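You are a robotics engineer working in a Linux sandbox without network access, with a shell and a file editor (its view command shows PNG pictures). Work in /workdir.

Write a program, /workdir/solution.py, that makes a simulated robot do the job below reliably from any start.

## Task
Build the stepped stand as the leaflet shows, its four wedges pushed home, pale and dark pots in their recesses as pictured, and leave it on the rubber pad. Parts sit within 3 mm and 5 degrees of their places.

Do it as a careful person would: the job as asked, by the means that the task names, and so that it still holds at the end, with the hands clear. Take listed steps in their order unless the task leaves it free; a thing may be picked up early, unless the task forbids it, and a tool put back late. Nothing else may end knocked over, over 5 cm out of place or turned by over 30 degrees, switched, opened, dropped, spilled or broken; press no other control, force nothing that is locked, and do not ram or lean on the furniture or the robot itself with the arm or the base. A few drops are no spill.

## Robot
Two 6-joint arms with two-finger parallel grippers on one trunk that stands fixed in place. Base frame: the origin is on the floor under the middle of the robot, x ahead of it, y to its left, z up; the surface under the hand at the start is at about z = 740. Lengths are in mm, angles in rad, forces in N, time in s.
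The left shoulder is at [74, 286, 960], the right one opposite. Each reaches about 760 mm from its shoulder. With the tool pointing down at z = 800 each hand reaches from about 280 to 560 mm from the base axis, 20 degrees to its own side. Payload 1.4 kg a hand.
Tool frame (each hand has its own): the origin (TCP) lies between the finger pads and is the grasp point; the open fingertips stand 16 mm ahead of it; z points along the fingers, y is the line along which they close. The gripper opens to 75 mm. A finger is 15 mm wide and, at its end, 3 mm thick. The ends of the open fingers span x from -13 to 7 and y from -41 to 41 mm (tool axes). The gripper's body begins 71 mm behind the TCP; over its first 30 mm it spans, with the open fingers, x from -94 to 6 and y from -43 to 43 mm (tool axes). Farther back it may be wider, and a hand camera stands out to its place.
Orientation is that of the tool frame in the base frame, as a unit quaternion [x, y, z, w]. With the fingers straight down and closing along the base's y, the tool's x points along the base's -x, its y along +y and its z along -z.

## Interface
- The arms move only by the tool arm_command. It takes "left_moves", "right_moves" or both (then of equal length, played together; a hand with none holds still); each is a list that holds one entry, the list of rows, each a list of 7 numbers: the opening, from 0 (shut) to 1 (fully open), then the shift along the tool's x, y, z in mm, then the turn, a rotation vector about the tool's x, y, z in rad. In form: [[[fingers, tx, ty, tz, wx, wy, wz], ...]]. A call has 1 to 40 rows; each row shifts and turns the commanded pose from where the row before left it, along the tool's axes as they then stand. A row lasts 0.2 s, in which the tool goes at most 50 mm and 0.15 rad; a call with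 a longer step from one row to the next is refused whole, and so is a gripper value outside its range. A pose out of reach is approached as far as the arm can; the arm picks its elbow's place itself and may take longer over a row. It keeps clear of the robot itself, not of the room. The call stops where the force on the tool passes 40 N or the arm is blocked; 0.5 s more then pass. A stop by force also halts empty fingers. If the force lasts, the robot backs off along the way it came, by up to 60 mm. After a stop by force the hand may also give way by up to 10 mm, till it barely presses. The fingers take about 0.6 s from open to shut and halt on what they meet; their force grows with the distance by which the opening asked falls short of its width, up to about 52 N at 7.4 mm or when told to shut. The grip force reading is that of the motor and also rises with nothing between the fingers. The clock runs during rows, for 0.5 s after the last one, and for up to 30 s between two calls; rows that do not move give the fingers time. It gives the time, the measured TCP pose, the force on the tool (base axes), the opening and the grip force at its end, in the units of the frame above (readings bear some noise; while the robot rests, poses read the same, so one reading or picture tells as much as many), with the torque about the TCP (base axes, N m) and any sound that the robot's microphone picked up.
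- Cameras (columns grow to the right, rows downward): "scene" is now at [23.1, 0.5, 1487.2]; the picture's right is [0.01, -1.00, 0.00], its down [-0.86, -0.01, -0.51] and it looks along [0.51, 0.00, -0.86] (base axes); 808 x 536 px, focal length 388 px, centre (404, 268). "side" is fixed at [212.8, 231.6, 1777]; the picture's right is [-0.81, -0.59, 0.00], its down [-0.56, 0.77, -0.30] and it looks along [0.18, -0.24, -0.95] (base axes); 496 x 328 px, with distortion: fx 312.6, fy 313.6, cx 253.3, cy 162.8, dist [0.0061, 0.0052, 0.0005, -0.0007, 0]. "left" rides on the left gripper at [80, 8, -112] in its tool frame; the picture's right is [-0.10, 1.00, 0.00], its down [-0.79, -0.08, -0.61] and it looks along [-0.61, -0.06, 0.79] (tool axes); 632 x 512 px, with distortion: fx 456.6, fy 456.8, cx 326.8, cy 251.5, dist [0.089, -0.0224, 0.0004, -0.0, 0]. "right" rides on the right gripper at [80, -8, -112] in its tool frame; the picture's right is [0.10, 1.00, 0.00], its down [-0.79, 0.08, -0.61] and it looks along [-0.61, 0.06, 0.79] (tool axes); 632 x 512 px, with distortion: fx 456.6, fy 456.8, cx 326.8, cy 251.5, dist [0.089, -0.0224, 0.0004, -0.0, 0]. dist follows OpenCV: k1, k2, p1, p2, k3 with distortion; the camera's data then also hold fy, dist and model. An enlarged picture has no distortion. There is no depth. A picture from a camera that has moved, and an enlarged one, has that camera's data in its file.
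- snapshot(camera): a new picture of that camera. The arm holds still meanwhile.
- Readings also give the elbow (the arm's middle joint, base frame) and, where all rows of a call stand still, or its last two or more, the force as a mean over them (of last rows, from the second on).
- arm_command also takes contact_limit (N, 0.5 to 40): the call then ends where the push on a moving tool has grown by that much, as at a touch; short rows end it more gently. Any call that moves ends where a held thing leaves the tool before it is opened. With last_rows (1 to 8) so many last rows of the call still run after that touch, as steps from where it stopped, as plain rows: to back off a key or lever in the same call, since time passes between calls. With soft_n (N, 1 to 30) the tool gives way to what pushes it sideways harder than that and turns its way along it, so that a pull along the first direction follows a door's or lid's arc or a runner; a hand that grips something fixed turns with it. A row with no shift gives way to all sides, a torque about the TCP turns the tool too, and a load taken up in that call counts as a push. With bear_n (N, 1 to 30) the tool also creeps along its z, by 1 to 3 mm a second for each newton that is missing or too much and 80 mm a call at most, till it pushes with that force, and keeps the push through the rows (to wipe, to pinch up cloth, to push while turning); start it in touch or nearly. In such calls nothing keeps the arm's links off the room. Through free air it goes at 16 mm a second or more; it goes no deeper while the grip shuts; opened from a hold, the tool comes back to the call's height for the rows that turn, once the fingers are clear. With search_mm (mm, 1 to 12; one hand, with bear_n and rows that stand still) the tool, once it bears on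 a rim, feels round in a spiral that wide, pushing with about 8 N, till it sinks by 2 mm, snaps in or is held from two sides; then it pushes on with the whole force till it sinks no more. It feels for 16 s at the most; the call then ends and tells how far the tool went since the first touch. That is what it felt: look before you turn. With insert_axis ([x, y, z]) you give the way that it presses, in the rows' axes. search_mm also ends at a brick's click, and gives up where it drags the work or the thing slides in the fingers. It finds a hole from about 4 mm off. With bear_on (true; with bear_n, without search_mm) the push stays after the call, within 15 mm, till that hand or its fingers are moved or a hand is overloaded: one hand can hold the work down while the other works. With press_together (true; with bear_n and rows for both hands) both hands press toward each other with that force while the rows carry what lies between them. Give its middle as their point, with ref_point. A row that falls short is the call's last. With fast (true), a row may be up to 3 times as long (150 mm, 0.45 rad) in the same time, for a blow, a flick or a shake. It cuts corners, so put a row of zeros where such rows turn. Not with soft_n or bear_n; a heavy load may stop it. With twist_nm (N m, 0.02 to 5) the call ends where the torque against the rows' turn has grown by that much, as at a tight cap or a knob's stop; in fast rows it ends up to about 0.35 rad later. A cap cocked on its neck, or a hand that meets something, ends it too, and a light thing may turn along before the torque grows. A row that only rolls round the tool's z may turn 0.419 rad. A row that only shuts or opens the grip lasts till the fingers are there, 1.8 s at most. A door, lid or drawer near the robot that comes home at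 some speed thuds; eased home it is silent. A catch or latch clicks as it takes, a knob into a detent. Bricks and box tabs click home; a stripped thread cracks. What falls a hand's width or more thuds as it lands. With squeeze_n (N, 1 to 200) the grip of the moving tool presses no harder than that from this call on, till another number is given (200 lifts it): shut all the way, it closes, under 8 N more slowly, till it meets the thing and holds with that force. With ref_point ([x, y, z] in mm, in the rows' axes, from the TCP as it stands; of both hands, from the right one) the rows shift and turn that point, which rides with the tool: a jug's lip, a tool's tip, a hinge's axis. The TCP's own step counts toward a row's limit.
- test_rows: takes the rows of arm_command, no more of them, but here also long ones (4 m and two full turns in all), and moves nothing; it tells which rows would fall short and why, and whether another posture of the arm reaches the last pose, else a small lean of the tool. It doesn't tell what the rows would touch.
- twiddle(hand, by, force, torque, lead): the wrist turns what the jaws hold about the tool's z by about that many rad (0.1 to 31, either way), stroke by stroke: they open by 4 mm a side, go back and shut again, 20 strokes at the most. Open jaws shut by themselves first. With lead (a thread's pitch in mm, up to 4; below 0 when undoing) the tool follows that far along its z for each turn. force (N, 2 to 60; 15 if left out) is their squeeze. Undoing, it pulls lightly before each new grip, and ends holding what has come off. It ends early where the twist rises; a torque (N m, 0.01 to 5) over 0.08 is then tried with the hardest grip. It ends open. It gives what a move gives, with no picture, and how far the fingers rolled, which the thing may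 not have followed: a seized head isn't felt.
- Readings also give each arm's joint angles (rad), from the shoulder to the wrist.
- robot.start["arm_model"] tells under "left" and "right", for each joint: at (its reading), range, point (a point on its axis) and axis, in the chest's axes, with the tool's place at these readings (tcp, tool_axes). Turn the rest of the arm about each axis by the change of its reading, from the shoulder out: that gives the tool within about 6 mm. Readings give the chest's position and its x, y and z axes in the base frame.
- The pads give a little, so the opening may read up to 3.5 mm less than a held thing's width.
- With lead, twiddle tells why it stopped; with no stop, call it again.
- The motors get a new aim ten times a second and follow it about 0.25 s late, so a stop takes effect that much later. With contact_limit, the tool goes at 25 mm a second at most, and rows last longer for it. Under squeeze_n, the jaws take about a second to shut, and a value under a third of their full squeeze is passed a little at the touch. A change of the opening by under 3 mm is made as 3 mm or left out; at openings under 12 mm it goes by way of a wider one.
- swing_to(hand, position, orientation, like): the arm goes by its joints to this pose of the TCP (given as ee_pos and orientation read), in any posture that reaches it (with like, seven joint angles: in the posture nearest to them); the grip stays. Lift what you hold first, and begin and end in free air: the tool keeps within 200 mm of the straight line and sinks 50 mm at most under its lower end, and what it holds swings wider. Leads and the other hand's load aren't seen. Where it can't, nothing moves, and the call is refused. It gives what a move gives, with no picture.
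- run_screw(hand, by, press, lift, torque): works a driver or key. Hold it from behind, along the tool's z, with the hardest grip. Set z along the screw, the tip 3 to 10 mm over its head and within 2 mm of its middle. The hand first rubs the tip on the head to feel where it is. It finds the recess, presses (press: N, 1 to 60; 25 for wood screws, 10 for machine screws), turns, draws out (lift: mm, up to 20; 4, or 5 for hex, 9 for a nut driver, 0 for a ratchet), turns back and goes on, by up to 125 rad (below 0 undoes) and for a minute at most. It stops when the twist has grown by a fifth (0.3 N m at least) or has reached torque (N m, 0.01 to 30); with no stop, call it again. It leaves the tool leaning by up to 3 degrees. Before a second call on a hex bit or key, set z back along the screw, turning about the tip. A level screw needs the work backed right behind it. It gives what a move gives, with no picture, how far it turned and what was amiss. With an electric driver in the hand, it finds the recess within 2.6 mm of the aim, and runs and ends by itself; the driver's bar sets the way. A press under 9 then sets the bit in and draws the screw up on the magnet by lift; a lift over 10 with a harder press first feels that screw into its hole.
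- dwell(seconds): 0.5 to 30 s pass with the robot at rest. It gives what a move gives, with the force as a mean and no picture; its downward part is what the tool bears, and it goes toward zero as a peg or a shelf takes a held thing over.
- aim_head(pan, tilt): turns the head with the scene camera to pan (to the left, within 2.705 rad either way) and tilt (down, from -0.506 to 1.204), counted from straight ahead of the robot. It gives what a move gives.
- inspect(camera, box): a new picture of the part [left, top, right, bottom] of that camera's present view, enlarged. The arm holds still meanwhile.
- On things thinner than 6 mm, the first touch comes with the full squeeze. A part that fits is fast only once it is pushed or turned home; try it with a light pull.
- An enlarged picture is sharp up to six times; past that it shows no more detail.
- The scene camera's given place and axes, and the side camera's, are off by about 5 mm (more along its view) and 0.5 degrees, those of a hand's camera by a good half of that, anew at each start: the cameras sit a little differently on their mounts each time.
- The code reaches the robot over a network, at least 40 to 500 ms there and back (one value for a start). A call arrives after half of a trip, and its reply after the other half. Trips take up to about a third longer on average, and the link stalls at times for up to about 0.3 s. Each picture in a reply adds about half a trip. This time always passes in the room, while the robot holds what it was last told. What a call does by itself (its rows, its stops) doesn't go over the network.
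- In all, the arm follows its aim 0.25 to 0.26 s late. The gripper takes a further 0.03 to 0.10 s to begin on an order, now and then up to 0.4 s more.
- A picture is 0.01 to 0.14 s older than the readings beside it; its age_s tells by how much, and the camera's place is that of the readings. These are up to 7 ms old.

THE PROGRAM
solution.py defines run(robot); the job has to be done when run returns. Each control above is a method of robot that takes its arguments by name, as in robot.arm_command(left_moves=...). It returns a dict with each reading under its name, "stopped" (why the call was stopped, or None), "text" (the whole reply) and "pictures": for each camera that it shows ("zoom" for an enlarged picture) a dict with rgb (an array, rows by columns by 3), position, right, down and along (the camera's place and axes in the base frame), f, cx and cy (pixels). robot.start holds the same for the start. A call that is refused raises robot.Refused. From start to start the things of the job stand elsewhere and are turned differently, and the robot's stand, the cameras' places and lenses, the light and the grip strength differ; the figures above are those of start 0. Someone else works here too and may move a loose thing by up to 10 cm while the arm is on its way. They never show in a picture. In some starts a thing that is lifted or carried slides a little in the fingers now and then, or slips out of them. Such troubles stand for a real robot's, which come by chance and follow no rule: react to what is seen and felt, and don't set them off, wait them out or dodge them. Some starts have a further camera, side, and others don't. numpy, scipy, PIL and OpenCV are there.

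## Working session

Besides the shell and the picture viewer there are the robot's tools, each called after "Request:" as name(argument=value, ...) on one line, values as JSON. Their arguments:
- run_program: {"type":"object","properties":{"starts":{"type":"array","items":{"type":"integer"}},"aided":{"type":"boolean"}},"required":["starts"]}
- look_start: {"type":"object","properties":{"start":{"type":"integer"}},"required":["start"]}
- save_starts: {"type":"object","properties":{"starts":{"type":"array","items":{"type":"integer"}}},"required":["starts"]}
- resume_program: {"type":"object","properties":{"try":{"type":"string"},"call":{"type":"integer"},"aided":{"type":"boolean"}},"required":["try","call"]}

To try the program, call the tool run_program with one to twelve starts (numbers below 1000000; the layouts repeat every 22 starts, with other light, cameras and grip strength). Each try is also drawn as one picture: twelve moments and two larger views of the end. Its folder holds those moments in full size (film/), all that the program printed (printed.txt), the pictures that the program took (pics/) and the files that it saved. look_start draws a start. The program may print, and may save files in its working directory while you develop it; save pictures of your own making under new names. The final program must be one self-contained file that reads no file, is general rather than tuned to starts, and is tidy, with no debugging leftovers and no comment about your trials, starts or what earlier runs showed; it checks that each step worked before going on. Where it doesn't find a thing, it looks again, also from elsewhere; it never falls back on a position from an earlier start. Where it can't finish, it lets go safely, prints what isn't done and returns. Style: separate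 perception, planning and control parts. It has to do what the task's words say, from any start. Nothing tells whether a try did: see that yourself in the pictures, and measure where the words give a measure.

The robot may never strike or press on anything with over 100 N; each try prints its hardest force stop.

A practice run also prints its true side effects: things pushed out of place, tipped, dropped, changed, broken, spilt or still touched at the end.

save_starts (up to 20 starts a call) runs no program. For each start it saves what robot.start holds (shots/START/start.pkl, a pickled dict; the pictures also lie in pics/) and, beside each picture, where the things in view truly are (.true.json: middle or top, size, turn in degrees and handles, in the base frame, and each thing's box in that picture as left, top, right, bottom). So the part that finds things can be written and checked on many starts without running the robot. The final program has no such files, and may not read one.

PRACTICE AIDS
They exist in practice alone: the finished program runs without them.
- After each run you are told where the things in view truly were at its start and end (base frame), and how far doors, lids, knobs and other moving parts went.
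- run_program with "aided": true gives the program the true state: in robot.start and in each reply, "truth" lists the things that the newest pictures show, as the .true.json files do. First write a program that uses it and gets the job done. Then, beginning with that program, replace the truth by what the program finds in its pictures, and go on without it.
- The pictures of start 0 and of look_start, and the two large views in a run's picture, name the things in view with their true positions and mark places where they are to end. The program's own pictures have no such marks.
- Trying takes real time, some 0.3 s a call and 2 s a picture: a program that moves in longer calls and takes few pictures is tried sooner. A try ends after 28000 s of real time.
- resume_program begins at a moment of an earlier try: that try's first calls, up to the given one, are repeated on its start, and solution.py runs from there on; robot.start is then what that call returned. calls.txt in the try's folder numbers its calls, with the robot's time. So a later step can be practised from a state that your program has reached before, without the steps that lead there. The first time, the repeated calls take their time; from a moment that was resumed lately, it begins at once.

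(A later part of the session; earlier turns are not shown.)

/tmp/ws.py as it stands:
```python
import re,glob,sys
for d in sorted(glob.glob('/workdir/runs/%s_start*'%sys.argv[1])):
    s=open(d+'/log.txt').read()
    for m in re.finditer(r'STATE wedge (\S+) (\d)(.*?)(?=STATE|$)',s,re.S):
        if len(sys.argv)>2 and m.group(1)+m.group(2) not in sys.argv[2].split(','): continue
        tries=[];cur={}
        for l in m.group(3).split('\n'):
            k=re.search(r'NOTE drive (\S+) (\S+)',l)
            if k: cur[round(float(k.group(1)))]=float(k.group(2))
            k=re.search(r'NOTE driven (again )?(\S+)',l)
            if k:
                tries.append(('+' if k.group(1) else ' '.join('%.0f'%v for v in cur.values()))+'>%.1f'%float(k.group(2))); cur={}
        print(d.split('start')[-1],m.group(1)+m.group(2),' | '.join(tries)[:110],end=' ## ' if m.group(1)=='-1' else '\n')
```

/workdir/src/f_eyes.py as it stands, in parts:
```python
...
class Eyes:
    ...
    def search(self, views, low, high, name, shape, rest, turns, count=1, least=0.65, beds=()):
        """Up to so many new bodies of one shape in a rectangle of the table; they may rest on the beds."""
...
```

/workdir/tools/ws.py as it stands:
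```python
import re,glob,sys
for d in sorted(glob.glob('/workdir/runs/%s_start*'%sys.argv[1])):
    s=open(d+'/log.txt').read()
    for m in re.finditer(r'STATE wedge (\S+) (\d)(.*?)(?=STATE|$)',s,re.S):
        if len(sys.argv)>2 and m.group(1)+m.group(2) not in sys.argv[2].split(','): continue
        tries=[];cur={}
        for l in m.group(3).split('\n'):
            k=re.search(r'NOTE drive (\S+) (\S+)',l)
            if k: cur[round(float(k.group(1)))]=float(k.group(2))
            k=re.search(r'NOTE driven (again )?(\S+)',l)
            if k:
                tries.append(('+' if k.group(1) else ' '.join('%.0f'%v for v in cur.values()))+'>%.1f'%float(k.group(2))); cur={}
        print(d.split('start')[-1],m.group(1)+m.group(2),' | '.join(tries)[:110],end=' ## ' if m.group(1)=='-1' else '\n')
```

Request:
run_program(starts=[36,67,46,70,51,52,53,56,57,81,40,41], aided=true)

```text
start 36: the program ran to its end; ended at 1742 s after 1195 calls; force stops 0; side effects: none; picture: runs/050_start36/film.png
truly, at the start (base frame, mm): rubber pad top [415.0, -100.0, 744.0], turned -90.0 degrees; stepped side board middle [399.0, -279.0, 847.0], turned 0.0 degrees; stepped side board middle [399.0, -331.0, 847.0], turned 0.0 degrees; tenoned stretcher middle [576.0, 169.0, 746.0], turned -89.0 degrees; tenoned stretcher middle [636.0, 184.0, 746.0], turned -87.0 degrees; wedge middle [570.0, -359.0, 765.0], turned 0.0 degrees; wedge middle [570.0, -393.0, 765.0], turned 0.0 degrees; wedge middle [570.0, -427.0, 765.0], turned 0.0 degrees; wedge middle [570.0, -461.0, 765.0], turned 0.0 degrees; step shelf middle [306.0, 170.0, 745.0], turned -86.0 degrees; pale little pot middle [399.0, -393.0, 768.0], turned 107.0 degrees; dark little pot middle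 [307.0, -402.0, 768.0], turned 152.0 degrees; step shelf middle [403.0, 174.0, 745.0], turned -83.0 degrees; dark little pot middle [636.0, -288.0, 768.0], turned 171.0 degrees; pale little pot middle [373.0, -480.0, 768.0], turned -101.0 degrees; step shelf middle [491.0, 162.0, 745.0], turned -90.0 degrees
truly, at the end (base frame, mm): stepped side board middle [406.0, -205.0, 847.0], turned 2.0 degrees; stepped side board middle [402.0, -34.0, 846.0], turned 2.0 degrees; tenoned stretcher middle [463.0, -118.0, 772.0], turned -88.0 degrees; tenoned stretcher middle [339.0, -122.0, 772.0], turned -88.0 degrees; wedge middle [342.0, -222.0, 778.0], turned 91.0 degrees; wedge middle [336.0, -22.0, 778.0], turned -88.0 degrees; wedge middle [466.0, -218.0, 779.0], turned 90.0 degrees; wedge middle [460.0, -19.0, 778.0], turned -87.0 degrees; step shelf middle [329.0, -122.0, 807.0], turned -89.0 degrees; pale little pot middle [329.0, -81.0, 835.0], turned 92.0 degrees; dark little pot middle [330.0, -162.0, 835.0], turned -89.0 degrees; step shelf middle [391.0, -121.0, 839.0], turned -89.0 degrees; dark little pot middle [453.0, -158.0, 899.0], turned -179.0 degrees; pale little pot middle [392.0, -161.0, 867.0], turned 1.0 degrees; step shelf middle [453.0, -118.0, 871.0], turned -89.0 degrees; pale little pot middle [452.0, -79.0, 899.0], turned -89.0 degrees
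The stand is built.

start 67: the program ran to its end; ended at 1617 s after 1135 calls; force stops 0; side effects: none; picture: runs/050_start67/film.png
truly, at the start (base frame, mm): rubber pad top [415.0, -50.0, 744.0], turned -90.0 degrees; stepped side board middle [400.0, -229.0, 847.0], turned 0.0 degrees; stepped side board middle [400.0, -281.0, 847.0], turned 0.0 degrees; tenoned stretcher middle [571.0, 219.0, 746.0], turned -87.0 degrees; tenoned stretcher middle [628.0, 194.0, 746.0], turned -89.0 degrees; wedge middle [570.0, -309.0, 765.0], turned 0.0 degrees; wedge middle [570.0, -343.0, 765.0], turned 0.0 degrees; wedge middle [570.0, -377.0, 765.0], turned 0.0 degrees; wedge middle [570.0, -411.0, 765.0], turned 0.0 degrees; step shelf middle [313.0, 216.0, 745.0], turned -94.0 degrees; pale little pot middle [297.0, -336.0, 768.0], turned -102.0 degrees; dark little pot middle [330.0, -440.0, 768.0], turned -151.0 degrees; step shelf middle [403.0, 212.0, 745.0], turned -90.0 degrees; dark little pot middle [424.0, -422.0, 768.0], turned 95.0 degrees; pale little pot middle [587.0, -215.0, 768.0], turned -46.0 degrees; step shelf middle [500.0, 237.0, 745.0], turned -92.0 degrees
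truly, at the end (base frame, mm): rubber pad top [415.0, -50.0, 744.0], turned -90.0 degrees; stepped side board middle [405.0, -154.0, 847.0], turned 1.0 degrees; stepped side board middle [402.0, 17.0, 846.0], turned 1.0 degrees; tenoned stretcher middle [463.0, -68.0, 772.0], turned -89.0 degrees; tenoned stretcher middle [339.0, -70.0, 772.0], turned -89.0 degrees; wedge middle [340.0, -170.0, 778.0], turned 90.0 degrees; wedge middle [338.0, 31.0, 779.0], turned -88.0 degrees; wedge middle [464.0, -168.0, 778.0], turned -90.0 degrees; wedge middle [461.0, 32.0, 778.0], turned -88.0 degrees; step shelf middle [329.0, -69.0, 807.0], turned -89.0 degrees; pale little pot middle [328.0, -30.0, 835.0], turned 1.0 degrees; dark little pot middle [391.0, -29.0, 867.0], turned -89.0 degrees; step shelf middle [392.0, -69.0, 839.0], turned -89.0 degrees; dark little pot middle [329.0, -109.0, 835.0], turned -180.0 degrees; pale little pot middle [392.0, -109.0, 867.0], turned -89.0 degrees; step shelf middle [453.0, -69.0, 871.0], turned -89.0 degrees
The stand is built.

start 46: the program ran to its end; ended at 1795 s after 1233 calls; force stops 0; side effects: none; picture: runs/050_start46/film.png
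truly, at the start (base frame, mm): rubber pad top [415.0, -50.0, 744.0], turned -90.0 degrees; stepped side board middle [400.0, -229.0, 847.0], turned 0.0 degrees; stepped side board middle [400.0, -281.0, 847.0], turned 0.0 degrees; tenoned stretcher middle [574.0, 221.0, 746.0], turned -88.0 degrees; tenoned stretcher middle [629.0, 215.0, 746.0], turned -90.0 degrees; wedge middle [570.0, -309.0, 765.0], turned 0.0 degrees; wedge middle [570.0, -343.0, 765.0], turned 0.0 degrees; wedge middle [570.0, -377.0, 765.0], turned 0.0 degrees; wedge middle [570.0, -411.0, 765.0], turned 0.0 degrees; step shelf middle [305.0, 221.0, 745.0], turned -93.0 degrees; pale little pot middle [590.0, -215.0, 768.0], turned -18.0 degrees; dark little pot middle [302.0, -388.0, 768.0], turned -105.0 degrees; step shelf middle [407.0, 222.0, 745.0], turned -94.0 degrees; dark little pot middle [380.0, -382.0, 768.0], turned -25.0 degrees; pale little pot middle [414.0, -464.0, 768.0], turned 93.0 degrees; step shelf middle [491.0, 212.0, 745.0], turned -90.0 degrees
truly, at the end (base frame, mm): stepped side board middle [411.0, -162.0, 847.0], turned 3.0 degrees; stepped side board middle [403.0, 9.0, 846.0], turned 3.0 degrees; tenoned stretcher middle [466.0, -74.0, 772.0], turned -87.0 degrees; tenoned stretcher middle [342.0, -80.0, 772.0], turned -87.0 degrees; wedge middle [347.0, -180.0, 778.0], turned 92.0 degrees; wedge middle [338.0, 20.0, 778.0], turned -87.0 degrees; wedge middle [471.0, -174.0, 778.0], turned -88.0 degrees; wedge middle [462.0, 26.0, 779.0], turned -87.0 degrees; step shelf middle [333.0, -80.0, 807.0], turned -87.0 degrees; pale little pot middle [396.0, -116.0, 867.0], turned -87.0 degrees; dark little pot middle [391.0, -37.0, 867.0], turned 2.0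 degrees; step shelf middle [456.0, -74.0, 871.0], turned -87.0 degrees; dark little pot middle [335.0, -121.0, 835.0], turned 2.0 degrees; pale little pot middle [454.0, -35.0, 899.0], turned -178.0 degrees; step shelf middle [394.0, -77.0, 839.0], turned -87.0 degrees; pale little pot middle [331.0, -41.0, 835.0], turned 93.0 degrees
The stand is built.

start 70: the program ran to its end; ended at 2087 s after 1346 calls; force stops 0; side effects: none; picture: runs/050_start70/film.png
truly, at the start (base frame, mm): rubber pad top [415.0, 0.0, 744.0], turned -90.0 degrees; stepped side board middle [399.0, -179.0, 847.0], turned 0.0 degrees; stepped side board middle [399.0, -231.0, 847.0], turned 0.0 degrees; tenoned stretcher middle [576.0, 254.0, 746.0], turned -89.0 degrees; tenoned stretcher middle [626.0, 274.0, 746.0], turned -90.0 degrees; wedge middle [570.0, -259.0, 765.0], turned 0.0 degrees; wedge middle [570.0, -293.0, 765.0], turned 0.0 degrees; wedge middle [570.0, -327.0, 765.0], turned 0.0 degrees; wedge middle [570.0, -361.0, 765.0], turned 0.0 degrees; step shelf middle [313.0, 268.0, 745.0], turned -90.0 degrees; pale little pot middle [377.0, -361.0, 768.0], turned 75.0 degrees; dark little pot middle [287.0, -316.0, 768.0], turned 53.0 degrees; step shelf middle [409.0, 265.0, 745.0], turned -93.0 degrees; dark little pot middle [582.0, -157.0, 768.0], turned -27.0 degrees; pale little pot middle [710.0, -237.0, 768.0], turned -124.0 degrees; step shelf middle [498.0, 277.0, 745.0], turned -89.0 degrees
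truly, at the end (base frame, mm): rubber pad top [415.0, 0.0, 744.0], turned -90.0 degrees; stepped side board middle [402.0, -103.0, 847.0], turned 7.0 degrees; stepped side board middle [380.0, 67.0, 846.0], turned 7.0 degrees; tenoned stretcher middle [449.0, -10.0, 772.0], turned -83.0 degrees; tenoned stretcher middle [326.0, -26.0, 772.0], turned -83.0 degrees; wedge middle [339.0, -125.0, 777.0], turned 97.0 degrees; wedge middle [314.0, 73.0, 779.0], turned -83.0 degrees; wedge middle [462.0, -110.0, 777.0], turned -83.0 degrees; wedge middle [437.0, 89.0, 778.0], turned -82.0 degrees; step shelf middle [316.0, -27.0, 807.0], turned -83.0 degrees; pale little pot middle [312.0, 14.0, 835.0], turned 97.0 degrees; dark little pot middle [374.0, 20.0, 867.0], turned 97.0 degrees; step shelf middle [379.0, -19.0, 839.0], turned -83.0 degrees; dark little pot middle [445.0, -51.0, 899.0], turned -83.0 degrees; pale little pot middle [434.0, 28.0, 899.0], turned -83.0 degrees; step shelf middle [440.0, -11.0, 871.0], turned -83.0 degrees
The stand is built.

start 51: the program ran to its end; ended at 674 s after 442 calls; force stops 0; side effects: none; picture: runs/050_start51/film.png
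truly, at the start (base frame, mm): rubber pad top [415.0, 0.0, 744.0], turned -90.0 degrees; stepped side board middle [399.0, -179.0, 847.0], turned 0.0 degrees; stepped side board middle [399.0, -231.0, 847.0], turned 0.0 degrees; tenoned stretcher middle [567.0, 265.0, 746.0], turned -90.0 degrees; tenoned stretcher middle [621.0, 272.0, 746.0], turned -93.0 degrees; wedge middle [570.0, -259.0, 765.0], turned 0.0 degrees; wedge middle [570.0, -293.0, 765.0], turned 0.0 degrees; wedge middle [570.0, -327.0, 765.0], turned 0.0 degrees; wedge middle [570.0, -361.0, 765.0], turned 0.0 degrees; step shelf middle [315.0, 262.0, 745.0], turned -90.0 degrees; pale little pot middle [307.0, -285.0, 768.0], turned -104.0 degrees; dark little pot middle [319.0, -389.0, 768.0], turned -15.0 degrees; step shelf middle [403.0, 262.0, 745.0], turned -90.0 degrees; dark little pot middle [389.0, -309.0, 768.0], turned -79.0 degrees; pale little pot middle [571.0, -187.0, 768.0], turned 27.0 degrees; step shelf middle [485.0, 274.0, 745.0], turned -94.0 degrees
truly, at the end (base frame, mm): rubber pad top [415.0, 0.0, 744.0], turned -90.0 degrees; stepped side board middle [382.0, -101.0, 846.0], turned -3.0 degrees; stepped side board middle [402.0, 76.0, 846.0], turned -5.0 degrees; tenoned stretcher middle [451.0, -17.0, 772.0], turned -96.0 degrees; tenoned stretcher middle [328.0, -4.0, 772.0], turned -97.0 degrees; wedge middle [337.0, -113.0, 764.0], turned 89.0 degrees; wedge middle [570.0, -293.0, 765.0], turned 0.0 degrees; wedge middle [570.0, -327.0, 765.0], turned 0.0 degrees; wedge middle [570.0, -361.0, 765.0], turned 0.0 degrees; step shelf middle [315.0, 265.0, 745.0], turned -89.0 degrees; pale little pot middle [293.0, -264.0, 768.0], turned -104.0 degrees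; dark little pot middle [319.0, -389.0, 768.0], turned -15.0 degrees; step shelf middle [403.0, 262.0, 745.0], turned -90.0 degrees; dark little pot middle [389.0, -309.0, 768.0], turned -79.0 degrees; pale little pot middle [571.0, -187.0, 768.0], turned 27.0 degrees; step shelf middle [485.0, 274.0, 745.0], turned -94.0 degrees
Stopped: the wedge can't be stood up. Not done: the wedges, the shelves, the sign, the pots, the last check.

start 52: the program ran to its end; ended at 2091 s after 1187 calls; force stops 0; side effects: none; picture: runs/050_start52/film.png
truly, at the start (base frame, mm): rubber pad top [415.0, 0.0, 744.0], turned -90.0 degrees; stepped side board middle [399.0, -179.0, 847.0], turned 0.0 degrees; stepped side board middle [399.0, -231.0, 847.0], turned 0.0 degrees; tenoned stretcher middle [569.0, 252.0, 746.0], turned -88.0 degrees; tenoned stretcher middle [629.0, 254.0, 746.0], turned -90.0 degrees; wedge middle [570.0, -259.0, 765.0], turned 0.0 degrees; wedge middle [570.0, -293.0, 765.0], turned 0.0 degrees; wedge middle [570.0, -327.0, 765.0], turned 0.0 degrees; wedge middle [570.0, -361.0, 765.0], turned 0.0 degrees; step shelf middle [314.0, 260.0, 745.0], turned -90.0 degrees; pale little pot middle [323.0, -298.0, 768.0], turned 44.0 degrees; dark little pot middle [317.0, -396.0, 768.0], turned -92.0 degrees; step shelf middle [414.0, 266.0, 745.0], turned -90.0 degrees; dark little pot middle [429.0, -301.0, 768.0], turned -67.0 degrees; pale little pot middle [394.0, -383.0, 768.0], turned -77.0 degrees; step shelf middle [498.0, 261.0, 745.0], turned -88.0 degrees
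truly, at the end (base frame, mm): rubber pad top [415.0, 0.0, 744.0], turned -90.0 degrees; stepped side board middle [406.0, -101.0, 847.0], turned 1.0 degrees; stepped side board middle [403.0, 70.0, 846.0], turned 1.0 degrees; tenoned stretcher middle [464.0, -14.0, 772.0], turned -89.0 degrees; tenoned stretcher middle [340.0, -17.0, 772.0], turned -89.0 degrees; wedge middle [342.0, -117.0, 778.0], turned 91.0 degrees; wedge middle [338.0, 83.0, 778.0], turned -88.0 degrees; wedge middle [466.0, -114.0, 777.0], turned -89.0 degrees; wedge middle [462.0, 86.0, 779.0], turned -87.0 degrees; step shelf middle [392.0, -16.0, 839.0], turned -89.0 degrees; pale little pot middle [330.0, 23.0, 835.0], turned 91.0 degrees; dark little pot middle [392.0, 24.0, 867.0], turned 1.0 degrees; step shelf middle [330.0, -18.0, 807.0], turned -89.0 degrees; dark little pot middle [330.0, -57.0, 835.0], turned -88.0 degrees; pale little pot middle [453.0, 25.0, 899.0], turned 0.0 degrees; step shelf middle [454.0, -14.0, 871.0], turned -89.0 degrees
The stand is built.

start 53: the program ran to its end; ended at 1542 s after 1004 calls; force stops 0; side effects: none; picture: runs/050_start53/film.png
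truly, at the start (base frame, mm): rubber pad top [365.0, -50.0, 744.0], turned -90.0 degrees; stepped side board middle [349.0, -229.0, 847.0], turned 0.0 degrees; stepped side board middle [349.0, -281.0, 847.0], turned 0.0 degrees; tenoned stretcher middle [518.0, 220.0, 746.0], turned -89.0 degrees; tenoned stretcher middle [587.0, 158.0, 746.0], turned -87.0 degrees; wedge middle [520.0, -309.0, 765.0], turned 0.0 degrees; wedge middle [520.0, -343.0, 765.0], turned 0.0 degrees; wedge middle [520.0, -377.0, 765.0], turned 0.0 degrees; wedge middle [520.0, -411.0, 765.0], turned 0.0 degrees; step shelf middle [277.0, 212.0, 745.0], turned -90.0 degrees; pale little pot middle [331.0, -331.0, 768.0], turned -9.0 degrees; dark little pot middle [239.0, -341.0, 768.0], turned -83.0 degrees; step shelf middle [358.0, 210.0, 745.0], turned -87.0 degrees; dark little pot middle [587.0, -359.0, 768.0], turned -89.0 degrees; pale little pot middle [408.0, -434.0, 768.0], turned 117.0 degrees; step shelf middle [443.0, 223.0, 745.0], turned -89.0 degrees
truly, at the end (base frame, mm): rubber pad top [365.0, -50.0, 744.0], turned -90.0 degrees; stepped side board middle [340.0, -123.0, 847.0], turned -8.0 degrees; stepped side board middle [359.0, 42.0, 847.0], turned -8.0 degrees; tenoned stretcher middle [408.0, -51.0, 772.0], turned -97.0 degrees; tenoned stretcher middle [285.0, -34.0, 772.0], turned -97.0 degrees; wedge middle [273.0, -134.0, 780.0], turned 81.0 degrees; wedge middle [396.0, -151.0, 780.0], turned -98.0 degrees; wedge middle [420.0, 48.0, 777.0], turned -97.0 degrees; step shelf middle [254.0, 233.0, 745.0], turned -89.0 degrees; pale little pot middle [331.0, -331.0, 768.0], turned -9.0 degrees; dark little pot middle [239.0, -341.0, 768.0], turned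 -83.0 degrees; step shelf middle [275.0, -33.0, 812.0], turned -97.0 degrees; dark little pot middle [587.0, -359.0, 768.0], turned -89.0 degrees; pale little pot middle [408.0, -434.0, 768.0], turned 117.0 degrees; step shelf middle [443.0, 223.0, 745.0], turned -89.0 degrees; pale little pot middle [562.0, -254.0, 768.0], turned -58.0 degrees
Stopped: a place is out of reach. Not done: the shelves, the sign, the pots, the last check.

start 56: the program ran to its end; ended at 1574 s after 987 calls; force stops 0; side effects: none; picture: runs/050_start56/film.png
truly, at the start (base frame, mm): rubber pad top [415.0, -50.0, 744.0], turned -90.0 degrees; stepped side board middle [400.0, -229.0, 847.0], turned 0.0 degrees; stepped side board middle [400.0, -281.0, 847.0], turned 0.0 degrees; tenoned stretcher middle [573.0, 209.0, 746.0], turned -93.0 degrees; tenoned stretcher middle [629.0, 215.0, 746.0], turned -90.0 degrees; wedge middle [570.0, -309.0, 765.0], turned 0.0 degrees; wedge middle [570.0, -343.0, 765.0], turned 0.0 degrees; wedge middle [570.0, -377.0, 765.0], turned 0.0 degrees; wedge middle [570.0, -411.0, 765.0], turned 0.0 degrees; step shelf middle [311.0, 222.0, 745.0], turned -87.0 degrees; pale little pot middle [380.0, -372.0, 768.0], turned -85.0 degrees; dark little pot middle [294.0, -399.0, 768.0], turned -113.0 degrees; step shelf middle [410.0, 225.0, 745.0], turned -91.0 degrees; dark little pot middle [567.0, -462.0, 768.0], turned -108.0 degrees; pale little pot middle [475.0, -443.0, 768.0], turned -167.0 degrees; step shelf middle [491.0, 212.0, 745.0], turned -90.0 degrees
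truly, at the end (base frame, mm): stepped side board middle [405.0, -151.0, 846.0], turned 1.0 degrees; stepped side board middle [403.0, 21.0, 846.0], turned 1.0 degrees; tenoned stretcher middle [463.0, -64.0, 772.0], turned -89.0 degrees; tenoned stretcher middle [339.0, -66.0, 772.0], turned -89.0 degrees; wedge middle [341.0, -166.0, 777.0], turned 90.0 degrees; wedge middle [338.0, 34.0, 779.0], turned -88.0 degrees; wedge middle [464.0, -164.0, 777.0], turned -90.0 degrees; wedge middle [461.0, 36.0, 779.0], turned -87.0 degrees; step shelf middle [391.0, -65.0, 839.0], turned -89.0 degrees; pale little pot middle [329.0, -25.0, 835.0], turned -89.0 degrees; dark little pot middle [331.0, -106.0, 835.0], turned 0.0 degrees; step shelf middle [454.0, -64.0, 871.0], turned -89.0 degrees; dark little pot middle [455.0, -103.0, 899.0], turned 0.0 degrees; pale little pot middle [391.0, -104.0, 867.0], turned -90.0 degrees; step shelf middle [330.0, -66.0, 807.0], turned -89.0 degrees; pale little pot middle [453.0, -24.0, 899.0], turned 0.0 degrees
The stand is built.

start 57: the program ran to its end; ended at 2263 s after 1462 calls; force stops 0; side effects: none; picture: runs/050_start57/film.png
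truly, at the start (base frame, mm): rubber pad top [365.0, -100.0, 744.0], turned -90.0 degrees; stepped side board middle [350.0, -279.0, 847.0], turned 0.0 degrees; stepped side board middle [350.0, -331.0, 847.0], turned 0.0 degrees; tenoned stretcher middle [503.0, 162.0, 746.0], turned -89.0 degrees; tenoned stretcher middle [570.0, 178.0, 746.0], turned -92.0 degrees; wedge middle [520.0, -359.0, 765.0], turned 0.0 degrees; wedge middle [520.0, -427.0, 765.0], turned 0.0 degrees; wedge middle [520.0, -461.0, 765.0], turned 0.0 degrees; step shelf middle [265.0, 162.0, 745.0], turned -90.0 degrees; pale little pot middle [241.0, -402.0, 768.0], turned -93.0 degrees; dark little pot middle [271.0, -483.0, 768.0], turned -88.0 degrees; step shelf middle [364.0, 166.0, 745.0], turned -92.0 degrees; dark little pot middle [387.0, -472.0, 768.0], turned -1.0 degrees; pale little pot middle [363.0, -394.0, 768.0], turned 143.0 degrees; step shelf middle [441.0, 162.0, 745.0], turned -90.0 degrees; pale little pot middle [511.0, -294.0, 768.0], turned -126.0 degrees
truly, at the end (base frame, mm): rubber pad top [365.0, -100.0, 744.0], turned -90.0 degrees; stepped side board middle [296.0, -64.0, 847.0], turned -45.0 degrees; stepped side board middle [409.0, 59.0, 846.0], turned -45.0 degrees; tenoned stretcher middle [393.0, -47.0, 773.0], turned -133.0 degrees; tenoned stretcher middle [305.0, 40.0, 772.0], turned -133.0 degrees; wedge middle [236.0, -33.0, 779.0], turned 45.0 degrees; wedge middle [374.0, 112.0, 776.0], turned -134.0 degrees; wedge middle [324.0, -120.0, 780.0], turned -135.0 degrees; wedge middle [462.0, 25.0, 779.0], turned -134.0 degrees; step shelf middle [267.0, 160.0, 745.0], turned -90.0 degrees; pale little pot middle [241.0, -402.0, 768.0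], turned -93.0 degrees; dark little pot middle [271.0, -483.0, 768.0], turned -88.0 degrees; step shelf middle [399.0, 191.0, 745.0], turned -76.0 degrees; dark little pot middle [387.0, -472.0, 768.0], turned -1.0 degrees; pale little pot middle [363.0, -394.0, 768.0], turned 143.0 degrees; step shelf middle [465.0, 167.0, 745.0], turned -76.0 degrees
Stopped: the shelf does not go into its place. Not done: the shelves, the sign, the pots, the last check.

start 81: the program ran to its end; ended at 1542 s after 1094 calls; force stops 0; side effects: none; picture: runs/050_start81/film.png
truly, at the start (base frame, mm): rubber pad top [315.0, 0.0, 744.0], turned -90.0 degrees; stepped side board middle [299.0, -179.0, 847.0], turned 0.0 degrees; stepped side board middle [299.0, -231.0, 847.0], turned 0.0 degrees; tenoned stretcher middle [467.0, 265.0, 746.0], turned -90.0 degrees; tenoned stretcher middle [548.0, 113.0, 746.0], turned 91.0 degrees; wedge middle [470.0, -259.0, 765.0], turned 0.0 degrees; wedge middle [470.0, -293.0, 765.0], turned 0.0 degrees; wedge middle [470.0, -327.0, 765.0], turned 0.0 degrees; wedge middle [470.0, -361.0, 765.0], turned 0.0 degrees; step shelf middle [203.0, 263.0, 745.0], turned -94.0 degrees; pale little pot middle [556.0, -284.0, 768.0], turned -58.0 degrees; dark little pot middle [563.0, -380.0, 768.0], turned -121.0 degrees; step shelf middle [312.0, 264.0, 745.0], turned -88.0 degrees; dark little pot middle [477.0, -156.0, 768.0], turned -95.0 degrees; pale little pot middle [231.0, -320.0, 768.0], turned 104.0 degrees; step shelf middle [404.0, 288.0, 745.0], turned -92.0 degrees
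truly, at the end (base frame, mm): rubber pad top [315.0, 0.0, 744.0], turned -90.0 degrees; stepped side board middle [307.0, -102.0, 847.0], turned 2.0 degrees; stepped side board middle [301.0, 70.0, 846.0], turned 2.0 degrees; tenoned stretcher middle [363.0, -14.0, 772.0], turned -88.0 degrees; tenoned stretcher middle [239.0, -19.0, 772.0], turned 92.0 degrees; wedge middle [243.0, -119.0, 778.0], turned 91.0 degrees; wedge middle [235.0, 81.0, 778.0], turned -88.0 degrees; wedge middle [367.0, -114.0, 777.0], turned -88.0 degrees; wedge middle [359.0, 86.0, 779.0], turned -88.0 degrees; step shelf middle [353.0, -14.0, 871.0], turned -88.0 degrees; pale little pot middle [351.0, 27.0, 899.0], turned -88.0 degrees; dark little pot middle [354.0, -54.0, 899.0], turned -88.0 degrees; step shelf middle [228.0, -19.0, 807.0], turned -88.0 degrees; dark little pot middle [229.0, -59.0, 835.0], turned -178.0 degrees; pale little pot middle [292.0, -56.0, 867.0], turned -177.0 degrees; step shelf middle [291.0, -16.0, 839.0], turned -88.0 degrees
The stand is built.

start 40: the program ran to its end; ended at 1887 s after 1091 calls; force stops 0; side effects: none; picture: runs/050_start40/film.png
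truly, at the start (base frame, mm): rubber pad top [415.0, 0.0, 744.0], turned -90.0 degrees; stepped side board middle [399.0, -179.0, 847.0], turned 0.0 degrees; stepped side board middle [399.0, -231.0, 847.0], turned 0.0 degrees; tenoned stretcher middle [571.0, 258.0, 746.0], turned -93.0 degrees; tenoned stretcher middle [629.0, 265.0, 746.0], turned -90.0 degrees; wedge middle [570.0, -259.0, 765.0], turned 0.0 degrees; wedge middle [570.0, -293.0, 765.0], turned 0.0 degrees; wedge middle [570.0, -327.0, 765.0], turned 0.0 degrees; wedge middle [570.0, -361.0, 765.0], turned 0.0 degrees; step shelf middle [316.0, 271.0, 745.0], turned -88.0 degrees; pale little pot middle [481.0, -366.0, 768.0], turned -106.0 degrees; dark little pot middle [307.0, -333.0, 768.0], turned 166.0 degrees; step shelf middle [403.0, 262.0, 745.0], turned -90.0 degrees; dark little pot middle [675.0, -273.0, 768.0], turned 105.0 degrees; pale little pot middle [667.0, -399.0, 768.0], turned -81.0 degrees; step shelf middle [491.0, 264.0, 745.0], turned -94.0 degrees
truly, at the end (base frame, mm): rubber pad top [415.0, 0.0, 744.0], turned -90.0 degrees; stepped side board middle [406.0, -105.0, 847.0], turned 0.0 degrees; stepped side board middle [406.0, 67.0, 846.0], turned 0.0 degrees; tenoned stretcher middle [466.0, -19.0, 772.0], turned -90.0 degrees; tenoned stretcher middle [342.0, -19.0, 772.0], turned -90.0 degrees; wedge middle [342.0, -119.0, 777.0], turned 89.0 degrees; wedge middle [342.0, 81.0, 779.0], turned -89.0 degrees; wedge middle [466.0, -119.0, 778.0], turned -90.0 degrees; wedge middle [466.0, 81.0, 779.0], turned -89.0 degrees; step shelf middle [331.0, -19.0, 807.0], turned -90.0 degrees; pale little pot middle [393.0, -59.0, 867.0], turned 0.0 degrees;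 dark little pot middle [332.0, -60.0, 835.0], turned -90.0 degrees; step shelf middle [393.0, -19.0, 839.0], turned -90.0 degrees; dark little pot middle [456.0, -59.0, 899.0], turned 90.0 degrees; pale little pot middle [457.0, 22.0, 899.0], turned 1.0 degrees; step shelf middle [456.0, -19.0, 871.0], turned -90.0 degrees
The stand is built.

start 41: the program ran to its end; ended at 1996 s after 1262 calls; force stops 0; side effects: none; picture: runs/050_start41/film.png
truly, at the start (base frame, mm): rubber pad top [365.0, -50.0, 744.0], turned -90.0 degrees; stepped side board middle [350.0, -229.0, 847.0], turned 0.0 degrees; stepped side board middle [350.0, -281.0, 847.0], turned 0.0 degrees; tenoned stretcher middle [514.0, 218.0, 746.0], turned -92.0 degrees; tenoned stretcher middle [568.0, 205.0, 746.0], turned -91.0 degrees; wedge middle [520.0, -309.0, 765.0], turned 0.0 degrees; wedge middle [520.0, -343.0, 765.0], turned 0.0 degrees; wedge middle [520.0, -377.0, 765.0], turned 0.0 degrees; wedge middle [520.0, -411.0, 765.0], turned 0.0 degrees; step shelf middle [265.0, 220.0, 745.0], turned -85.0 degrees; pale little pot middle [347.0, -370.0, 768.0], turned 27.0 degrees; dark little pot middle [450.0, -338.0, 768.0], turned 30.0 degrees; step shelf middle [356.0, 216.0, 745.0], turned -86.0 degrees; dark little pot middle [655.0, -386.0, 768.0], turned -136.0 degrees; pale little pot middle [540.0, -233.0, 768.0], turned 169.0 degrees; step shelf middle [445.0, 222.0, 745.0], turned -90.0 degrees
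truly, at the end (base frame, mm): rubber pad top [365.0, -50.0, 744.0], turned -90.0 degrees; stepped side board middle [359.0, -130.0, 847.0], turned 3.0 degrees; stepped side board middle [351.0, 41.0, 846.0], turned 3.0 degrees; tenoned stretcher middle [414.0, -42.0, 772.0], turned -87.0 degrees; tenoned stretcher middle [290.0, -49.0, 772.0], turned -87.0 degrees; wedge middle [285.0, 51.0, 779.0], turned -87.0 degrees; wedge middle [420.0, -142.0, 778.0], turned -87.0 degrees; wedge middle [409.0, 58.0, 778.0], turned -87.0 degrees; step shelf middle [342.0, -45.0, 839.0], turned -87.0 degrees; pale little pot middle [344.0, -85.0, 867.0], turned 3.0 degrees; dark little pot middle [282.0, -89.0, 835.0], turned 3.0 degrees; step shelf middle [280.0, -49.0, 807.0], turned -87.0 degrees; dark little pot middle [406.0, -81.0, 899.0], turned -87.0 degrees; pale little pot middle [278.0, -9.0, 835.0], turned -177.0 degrees; step shelf middle [404.0, -42.0, 871.0], turned -87.0 degrees; pale little pot middle [401.0, -1.0, 899.0], turned 93.0 degrees
The stand is built.
```

```bash
cd /workdir; python3 tools/score.py 050 2>&1 | cut -c1-150; for s in 36 67 46 70 51 52 53 56 57 81 40 41; do echo "$s: $(grep TROUBLE runs/050_start$s/log.txt | sed 's/ [0-9]*s\] NOTE TROUBLE//; s/ \[.*//' | cut -c2-44 | head -7 | tr '\n' ';')"; done
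```

```text
050_start36 span 171 str . . | wed 0,-1,-1.5 -1,-1,-1.5 0,0,-0.5 -1,-1,-1.5 | she . . . | sig  | pot . . . . .
050_start40 span 172 str . . | wed 0,0,-0.5 0,0,-1.5 0,0,-0.5 | she . . . | sig  | pot . . . . .
050_start41 span 171 str . . | wed -1,-1,-0.5 1,-0,-1.5 -1,-0,-1.5 | she . . . | sig  | pot . . . . -2,1,-0.5
050_start46 span 171 str . . | wed -0,-1,-1.5 0,-0,-1.5 -0,-0,-1.5 0,-0,-0.5 | she . . . | sig  | pot . . . . .
050_start51 span 178 str -0,2,0.4 . | wed far far far far | she far far far | sig  | pot far far far far
050_start52 span 171 str . . | wed -0,-0,-1.5 0,0,-2.5 -0,0,-0.5 | she . . . | sig  | pot . . . . .
050_start53 span 166 str -0,-4,0.4 . | wed -1,-2,0.5 0,-4,-2.5 | she far -0,-1,5.0 far | sig  | pot far far far far far far
050_start56 span 172 str . . | wed 0,-0,-2.5 -0,-0,-0.5 -1,0,-2.5 -1,0,-0.5 | she . . . | sig  | pot . . . . .
050_start57 span 167 str 0,-5,1.4 . | wed -1,-1,-0.5 3,-1,-3.5 -1,-6,0.5 3,-6,-0.5 | she far far far | sig  | pot far far far far
050_start67 span 171 str . . | wed 1,1,-0.5 -1,-1,-1.5 -0,-1,-1.5 | she . . . | sig  | pot . . . . .
050_start70 span 171 str . . | wed -1,1,-2.5 -0,0,-0.5 -1,-0,-2.5 -0,0,-1.5 | she . . . | sig  | pot . . . .
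050_start81 span 172 str . . | wed -0,-1,-1.5 -1,-1,-1.5 0,-0,-2.5 -1,0,-0.5 | she . . . | sig  | pot . . -2,-0,-0.5 .
36: 1110 the pot went astray;
67: 
46: 380 the left arm has met something;
70: 439 the wedge does not sit in its place;449 the wedge went astray;961 the sign went astray;
51: 400 the wedge does not sit in its place;407 the pot went astray;418 the wedge went astray;433 the wedge went astray;441 the wedge can't be stood up;
52: 
53: 624 the shelf went astray;807 the shelf does not go into its place;983 the shelf does not go into its place;990 a place is out of reach;997 a place is out of reach;
56: 
57: 769 the shelf does not go into its place;938 the shelf does not go into its place;1100 the shelf does not go into its place;1266 the shelf does not go into its place;1441 the shelf does not go into its place;
81: 
40: 
41: 1127 the pot went astray;
```

```bash
cd /workdir && for s in 53 57; do echo == $s; grep -E "NOTE (watch|spans|left|TROUBLE)|STATE (wedge|shelf)" runs/050_start$s/log.txt | sed 's/  */ /g; s/\[ /[/g; s/NOTE //; s/ [0-9]*s\]/]/; s/\[[0-9.]*, -\?[0-9.]*, [0-9.]*\] yaw.*//; s/\. / /g; s/\.\]/]/g' | cut -c1-125 | head -22; done; python3 tools/ws.py 050 2>&1 | cut -c1-220 | grep -E "^(53|57|51|70|46)"
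```

```text
== 53
[274] spans 3 [171.6 172.2] [-2.5 172.3 1 ] [0.8 0.4 0.3] [0.4 1.7 -1.5]
[277] spans 7 [171.7 172.3] [-2.2 172.6 0.9] [1.1 0.5 0.3] [-0.6 0.6 -1 ]
[280] spans 11 [171.8 172.4] [-2.1 172.9 0.5] [1.7 0.4 0.3] [0.6 2.1 -1.7]
[289] watch [363.3 -56.9 744 ] [-0 0 1.1] [0.1 -86 0 ] [0.1 -0 -0.3] 0.85 [-0.4 86.3 0 ] [-0.2 0 -0.4] 0.88
[292] STATE wedge -1 0 step 10
[294] watch [363.3 -57 744 ] [-0 0 1.1] [0 -86 0] [0.1 0 -0.3] 0.86 [-0.4 86.4 0 ] [-0.2 0 -0.4] 0.88
[361] left wedge True 18.41 [1 0.3 -0 ] [0.4 0.1 -0.8] 
[361] STATE wedge 1 0 step 11
[364] watch [363.2 -58.2 744 ] [-0 0 1.3] [-0.2 -87.4 0 ] [-0.7 -0 0.8] 0.86 [-0 87.6 0 ] [-0.2 0 -0.6] 0.87
[461] left wedge True 18.61 [-0.2 -0.8 -0.1] [-0.7 1.6 0.4] 
[461] STATE wedge -1 1 step 12
[464] watch [361.9 -61.8 744 ] [0 0 3] [-0.1 -87.9 0 ] [-0.3 -0 -0.6] 0.87 [-0.2 86.7 0 ] [0.9 -0 0.1] 0.36
[533] left wedge True 19.24 [0.1 0 -0.8] [0 0 -0] 
[533] STATE wedge 1 1 step 13
[536] watch [361.9 -64.2 744 ] [0 0 2.7] [-0 -86.9 0 ] [0 -0 -0.9] 0.87 [-0.4 87.6 -0 ] [0.4 -0 0.1] 0.46
[619] left wedge True 19.48 [-0.1 -0.4 -1 ] [-0.1 1.1 -0.9] 
[619] STATE shelf 0 step 14
[621] watch [362.3 -63.6 744 ] [0 0 2.8] [-0.2 -86.1 0 ] [-0.1 -0 -0 ] 0.87 [-0.2 86.5 0.1] [2 0 -0.1] 0.82
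[624] TROUBLE the shelf went astray [286.9 220.2 740 ] [0 -0 0.5] 
[630] watch [362.3 -63.7 744.1] [0 0 2.8] [-0.2 -85.9 0 ] [-0 -0 -0] 0.87 [-0.2 86.5 0.1] [2 0 -0.1] 0.82
[636] watch [362.3 -63.7 744.1] [0 0 2.8] [-0.2 -85.9 0 ] [-0.1 -0 -0 ] 0.88 [-0.2 86.7 0.1] [2.1 0 -0 ] 0.82
[807] TROUBLE the shelf does not go into its place
== 57
[222] spans 3 [172.5 172.5] [-2.5 172.8 -0 ] [0.7 0.5 -0 ] [0.4 2.5 -0.6]
[225] spans 7 [172.1 172.4] [-3 172.9 -0.3] [1.2 0.6 0.1] [0.3 1.7 -1.7]
[228] spans 11 [172 172.4] [-2.7 173.2 -0.3] [1.9 0.6 0.2] [-0.5 2.9 -1.8]
[237] watch [348.6 -116.7 744 ] [-0 0 0.9] [0.2 -86.4 0 ] [-0 0 -0.6] 0.84 [-0.2 87 0 ] [0.1 -0 -0.5] 0.80
[240] STATE wedge -1 0 step 10
[242] watch [348.6 -116.6 744 ] [-0 0 0.9] [0.1 -86.4 0 ] [-0 0 -0.6] 0.85 [-0.2 87.2 0 ] [0.1 0 -0.6] 0.82
[313] left wedge True 18.06 [1.1 0.8 0.3] [0.6 0.2 -0.1] 
[313] STATE wedge 1 0 step 11
[316] watch [348.6 -119.1 744 ] [-0 0 1] [-0.2 -88 0 ] [-0.4 0 0.4] 0.86 [-0 89.5 0.1] [0.1 0 -0.8] 0.81
[405] left wedge True 19.60 [-0.7 -0.3 -1 ] [-0.8 -0.4 -0.1] 
[405] STATE wedge -1 1 step 12
[408] watch [349.1 -119.8 744 ] [0 0 2] [-0.1 -87.1 0 ] [-1 0 -0.9] 0.86 [-0.3 87.4 0 ] [0.2 0 0.6] 0.80
[502] left wedge True 18.52 [0 0 -0] [-0 0 -0] 
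[502] STATE wedge 1 1 step 13
[505] watch [349.3 -120.2 744 ] [0 0.1 2.1] [-0.1 -86.4 0 ] [-0.5 0 -0.3] 0.86 [-0.1 86.7 0 ] [0.5 0 0.5] 0.80
[610] left wedge True 18.73 [-0.3 -0.2 -0.2] [-0.5 1.3 -0.4] 
[610] STATE shelf 0 step 14
[612] watch [349.4 -118.6 744 ] [0 0 2.9] [-0.3 -86.6 0 ] [-1.1 0 0 ] 0.86 [-0.3 87.3 0 ] [2.3 0 0.2] 0.81
[769] TROUBLE the shelf does not go into its place
[774] watch [347.8 -108.1 744 ] [0 0.1 -0.1] [0.4 -87.6 0.1] [-3.1 0 -1.2] 0.70 [-0.5 86.2 -0 ] [-0.2 -0 -1.5] 0.92
[775] watch [347.8 -108.5 744 ] [-0 0.1 -0.1] [0.4 -87.5 0.1] [-3.2 0 -1.3] 0.69 [-0.5 86.3 -0 ] [-0.4 -0 -1.6] 0.89
[938] TROUBLE the shelf does not go into its place
46 -10 -1 -0 1 7 8>5.5 | 7 8 10 19 20>17.4 | 18 18 19 19 20 21>17.0 | 18 19 20 20 21 23 23>19.2 ## 46 10 1 2 3 5 6>3.1 | +>6.3 | 7 8 9 18 19>14.1 | 15 16 17 18 21 22>16.9 | 17 18 19 20 22 25 26>18.8
46 -11 -1 -0 8 13 14>10.7 | 12 17 19 20 21>17.8 | 18 19 20 20 21 22>18.7 ## 46 11 -1 0 6 13 14>9.5 | 12 14 18 20 24>18.3
51 -10 -1 -0 0 1 1>-3.1 | +>-3.1 | +>37.1 | 7 16 22 30 37>36.8 | 6 15 22 32 34>31.9 | 20 27 34 34 35>32.3 ## 52 -10 -1 -0 1 4 5>3.3 | +>5.5 | 8 8 9 19 20>16.9 | 18 18 19 20 21 21>17.3 | 19 19 20 21 21 24 24>20.5 ## 52 10
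53 -10 0 2 6 8 9>6.7 | 9 12 19 20 20>17.4 | 18 19 19 20 20 21>18.3 ## 53 10 -0 1 2 6 7>5.5 | 6 8 12 16 22>17.4 | 17 18 19 19 21 22>16.8 | 17 18 19 19 21 25 26>18.5
53 -11 1 2 6 10 11>6.6 | 9 11 12 20 21>17.4 | 18 19 20 21 22 23>19.2 ## 53 11 -1 2 7 14 15>12.6 | 14 16 18 20 24>19.5
57 -10 1 2 3 8 9>5.7 | 7 8 16 18 19>15.6 | 17 18 18 19 20 20>16.4 | 18 18 19 19 20 21 22>17.7 ## 57 10 0 2 5 8 9>6.6 | 7 9 19 21 22>17.0 | 17 18 19 20 22 25>19.3
57 -11 1 1 2 2 3>0.2 | +>13.3 | 15 17 19 21 22>18.5 ## 57 11 -1 1 7 11 11>7.2 | 8 11 15 17 19>13.7 | 14 16 17 18 20 22>14.2 | 15 16 17 20 22 26 26>18.5
70 -10 -1 0 2 7 8>4.8 | 6 7 19 20 21>18.1 | 19 19 20 20 21 24>20.7 ## 70 10 -1 -0 1 1 1>-2.3 | +>29.4 | 23 30 33 34 34>32.0 | -0 1 2 5 6>4.4 | 5 6 6 10 21>18.5
70 -11 -1 1 9 10 14>12.5 | 13 14 18 18 20>17.7 | 18 19 20 20 21 22>19.9 ## 70 11 -1 -0 4 10 10>7.7 | 8 9 11 21 23>19.4
```

```bash
cd /workdir && cat > tools/lean.py <<'E'
"""lean.py RUN: the boards' leans (right, left; inward positive) after each wedge, the top force, and the wedge's turn when left"""
import re,glob,sys
for d in sorted(glob.glob('/workdir/runs/%s_start*'%sys.argv[1])):
    s=open(d+'/log.txt').read(); parts=re.split(r'STATE ',s); out=[]
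    for a,b in zip(parts,parts[1:]):
        if not a.startswith('wedge'): continue
        w=re.search(r'NOTE watch (.*)',b)
        if not w: continue
        v=[float(x) for x in re.findall(r'-?\d+\.?\d*',w[1])]
        F=max([float(x) for x in re.findall(r'NOTE drive (\S+)',a)]+[0]); l=re.findall(r'NOTE left wedge \S+ \S+ \[.*?\] \[ *\S+ +(\S+)',a)
        out.append('%2.0fN %4s %+.1f %+.1f'%(F,l[-1] if l else '',-v[9],v[16]))
    print(d[-2:],' | '.join(out))
E
python3 tools/lean.py 049; echo; python3 tools/lean.py 050
```

```text
38 17N  0.7 +1.1 -0.1 | 17N  0.8 +1.2 +0.7 | 17N  0.1 -0.0 +1.0 | 12N  0.5 +0.6 +0.3
39 12N  0.1 +0.3 -0.1 | 17N -0.9 +0.1 -0.1 | 17N  0.1 +0.3 -0.1 | 17N -0.6 +0.4 -0.3
44 17N  0.2 +0.2 -0.1 | 14N  -0. +0.6 -0.1 | 12N  0.3 +0.5 -0.0 | 17N  0.2 +0.7 +0.5
45 17N  0.2 +0.6 -0.2 | 17N -0.5 +0.6 -0.2 | 12N  0.3 +0.2 -0.2 | 19N  -0. +0.8 +1.1
48 17N   0. +0.8 -0.2 | 12N -0.2 +0.5 -0.6 | 12N  0.2 +0.2 -0.2 | 12N  0.6 +0.4 -0.1
49 12N -0.3 -0.0 -0.1 | 12N   0. +0.4 -0.2 | 12N  0.1 +0.2 -0.0 | 12N -0.3 +0.3 -0.1
50 12N -1.1 -0.0 -0.1 | 17N -0.2 -0.0 -0.2 | 14N -0.1 -0.0 -0.1 | 17N   0. +0.2 -0.1
54 19N -1.7 -0.1 -0.2 | 12N  0.4 -0.1 -0.2 | 17N  0.2 +0.1 -0.2 | 19N  0.2 -0.0 -0.5
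55 17N  1.6 +3.0 -0.2 | 17N  0.6 +3.4 +0.0 | 17N -0.4 +0.2 +0.6 | 12N  0.1 +0.6 -0.1
59 17N  0.8 +0.1 -0.1 | 24N -1.3 +0.7 +2.8 | 19N   0. +0.9 -0.2 | 19N -0.4 +0.1 +0.5
69 17N  0.1 +0.6 -0.0 | 12N -0.2 -0.0 +0.5 | 17N  -0. -0.0 +0.4 | 17N -1.1 +0.7 +0.9
80 17N  -0. +0.1 +0.3 | 19N -4.7 +0.2 -0.1 | 24N  -0. +0.3 -0.4 | 19N  0.2 +2.9 -0.0

36 26N  0.3 +0.0 +0.3 | 12N   0. +0.3 +0.2 | 22N  -0. +0.2 +0.3 | 22N  0.4 +0.6 +0.2
40 17N -0.5 +0.0 -0.2 | 17N  0.6 +0.3 +0.5 | 22N  0.3 +0.2 +1.4 | 12N  0.9 +0.7 -0.0
41 17N -0.3 +0.0 -0.2 | 12N -0.8 +0.0 +0.0 | 12N  -0. +0.2 +0.1 | 22N  0.2 +0.8 +0.1
46 22N -0.6 +0.1 -0.1 | 22N  0.8 +0.2 +0.1 | 17N -0.1 +0.6 +0.4 | 12N   1. +0.8 +0.2
51 
52 22N -0.5 -0.0 -0.2 | 22N  0.5 +0.4 +0.8 | 22N   0. +0.1 +1.9 | 22N -0.5 +0.7 -0.0
53 17N  0.1 +0.7 -0.2 | 22N  1.6 +0.3 +0.9 | 17N   0. -0.0 +0.4 | 12N  1.1 +0.1 +2.0
56 17N   0. -0.0 -0.1 | 12N -0.7 +0.2 -0.5 | 17N   0. +0.4 -0.1 | 12N -0.1 +0.4 -0.1
57 22N  0.2 +0.4 +0.1 | 17N -0.4 +1.0 +0.2 | 14N   0. +0.5 +0.5 | 22N  1.3 +1.1 +2.3
67 22N  0.4 -0.1 -0.1 | 17N  0.4 +0.1 -0.5 | 17N   0. +0.4 -0.0 | 17N  1.5 +0.7 +0.3
70 17N -0.1 -0.0 -0.2 | 14N  0.1 +1.2 -0.1 | 17N  0.2 +0.5 +0.8 | 12N -0.3 +1.1 -0.2
81 17N -0.2 +0.3 -0.1 | 12N -0.4 +0.6 -0.1 | 17N  0.3 +0.3 +0.4 | 17N  0.4 +0.8 -0.1
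```

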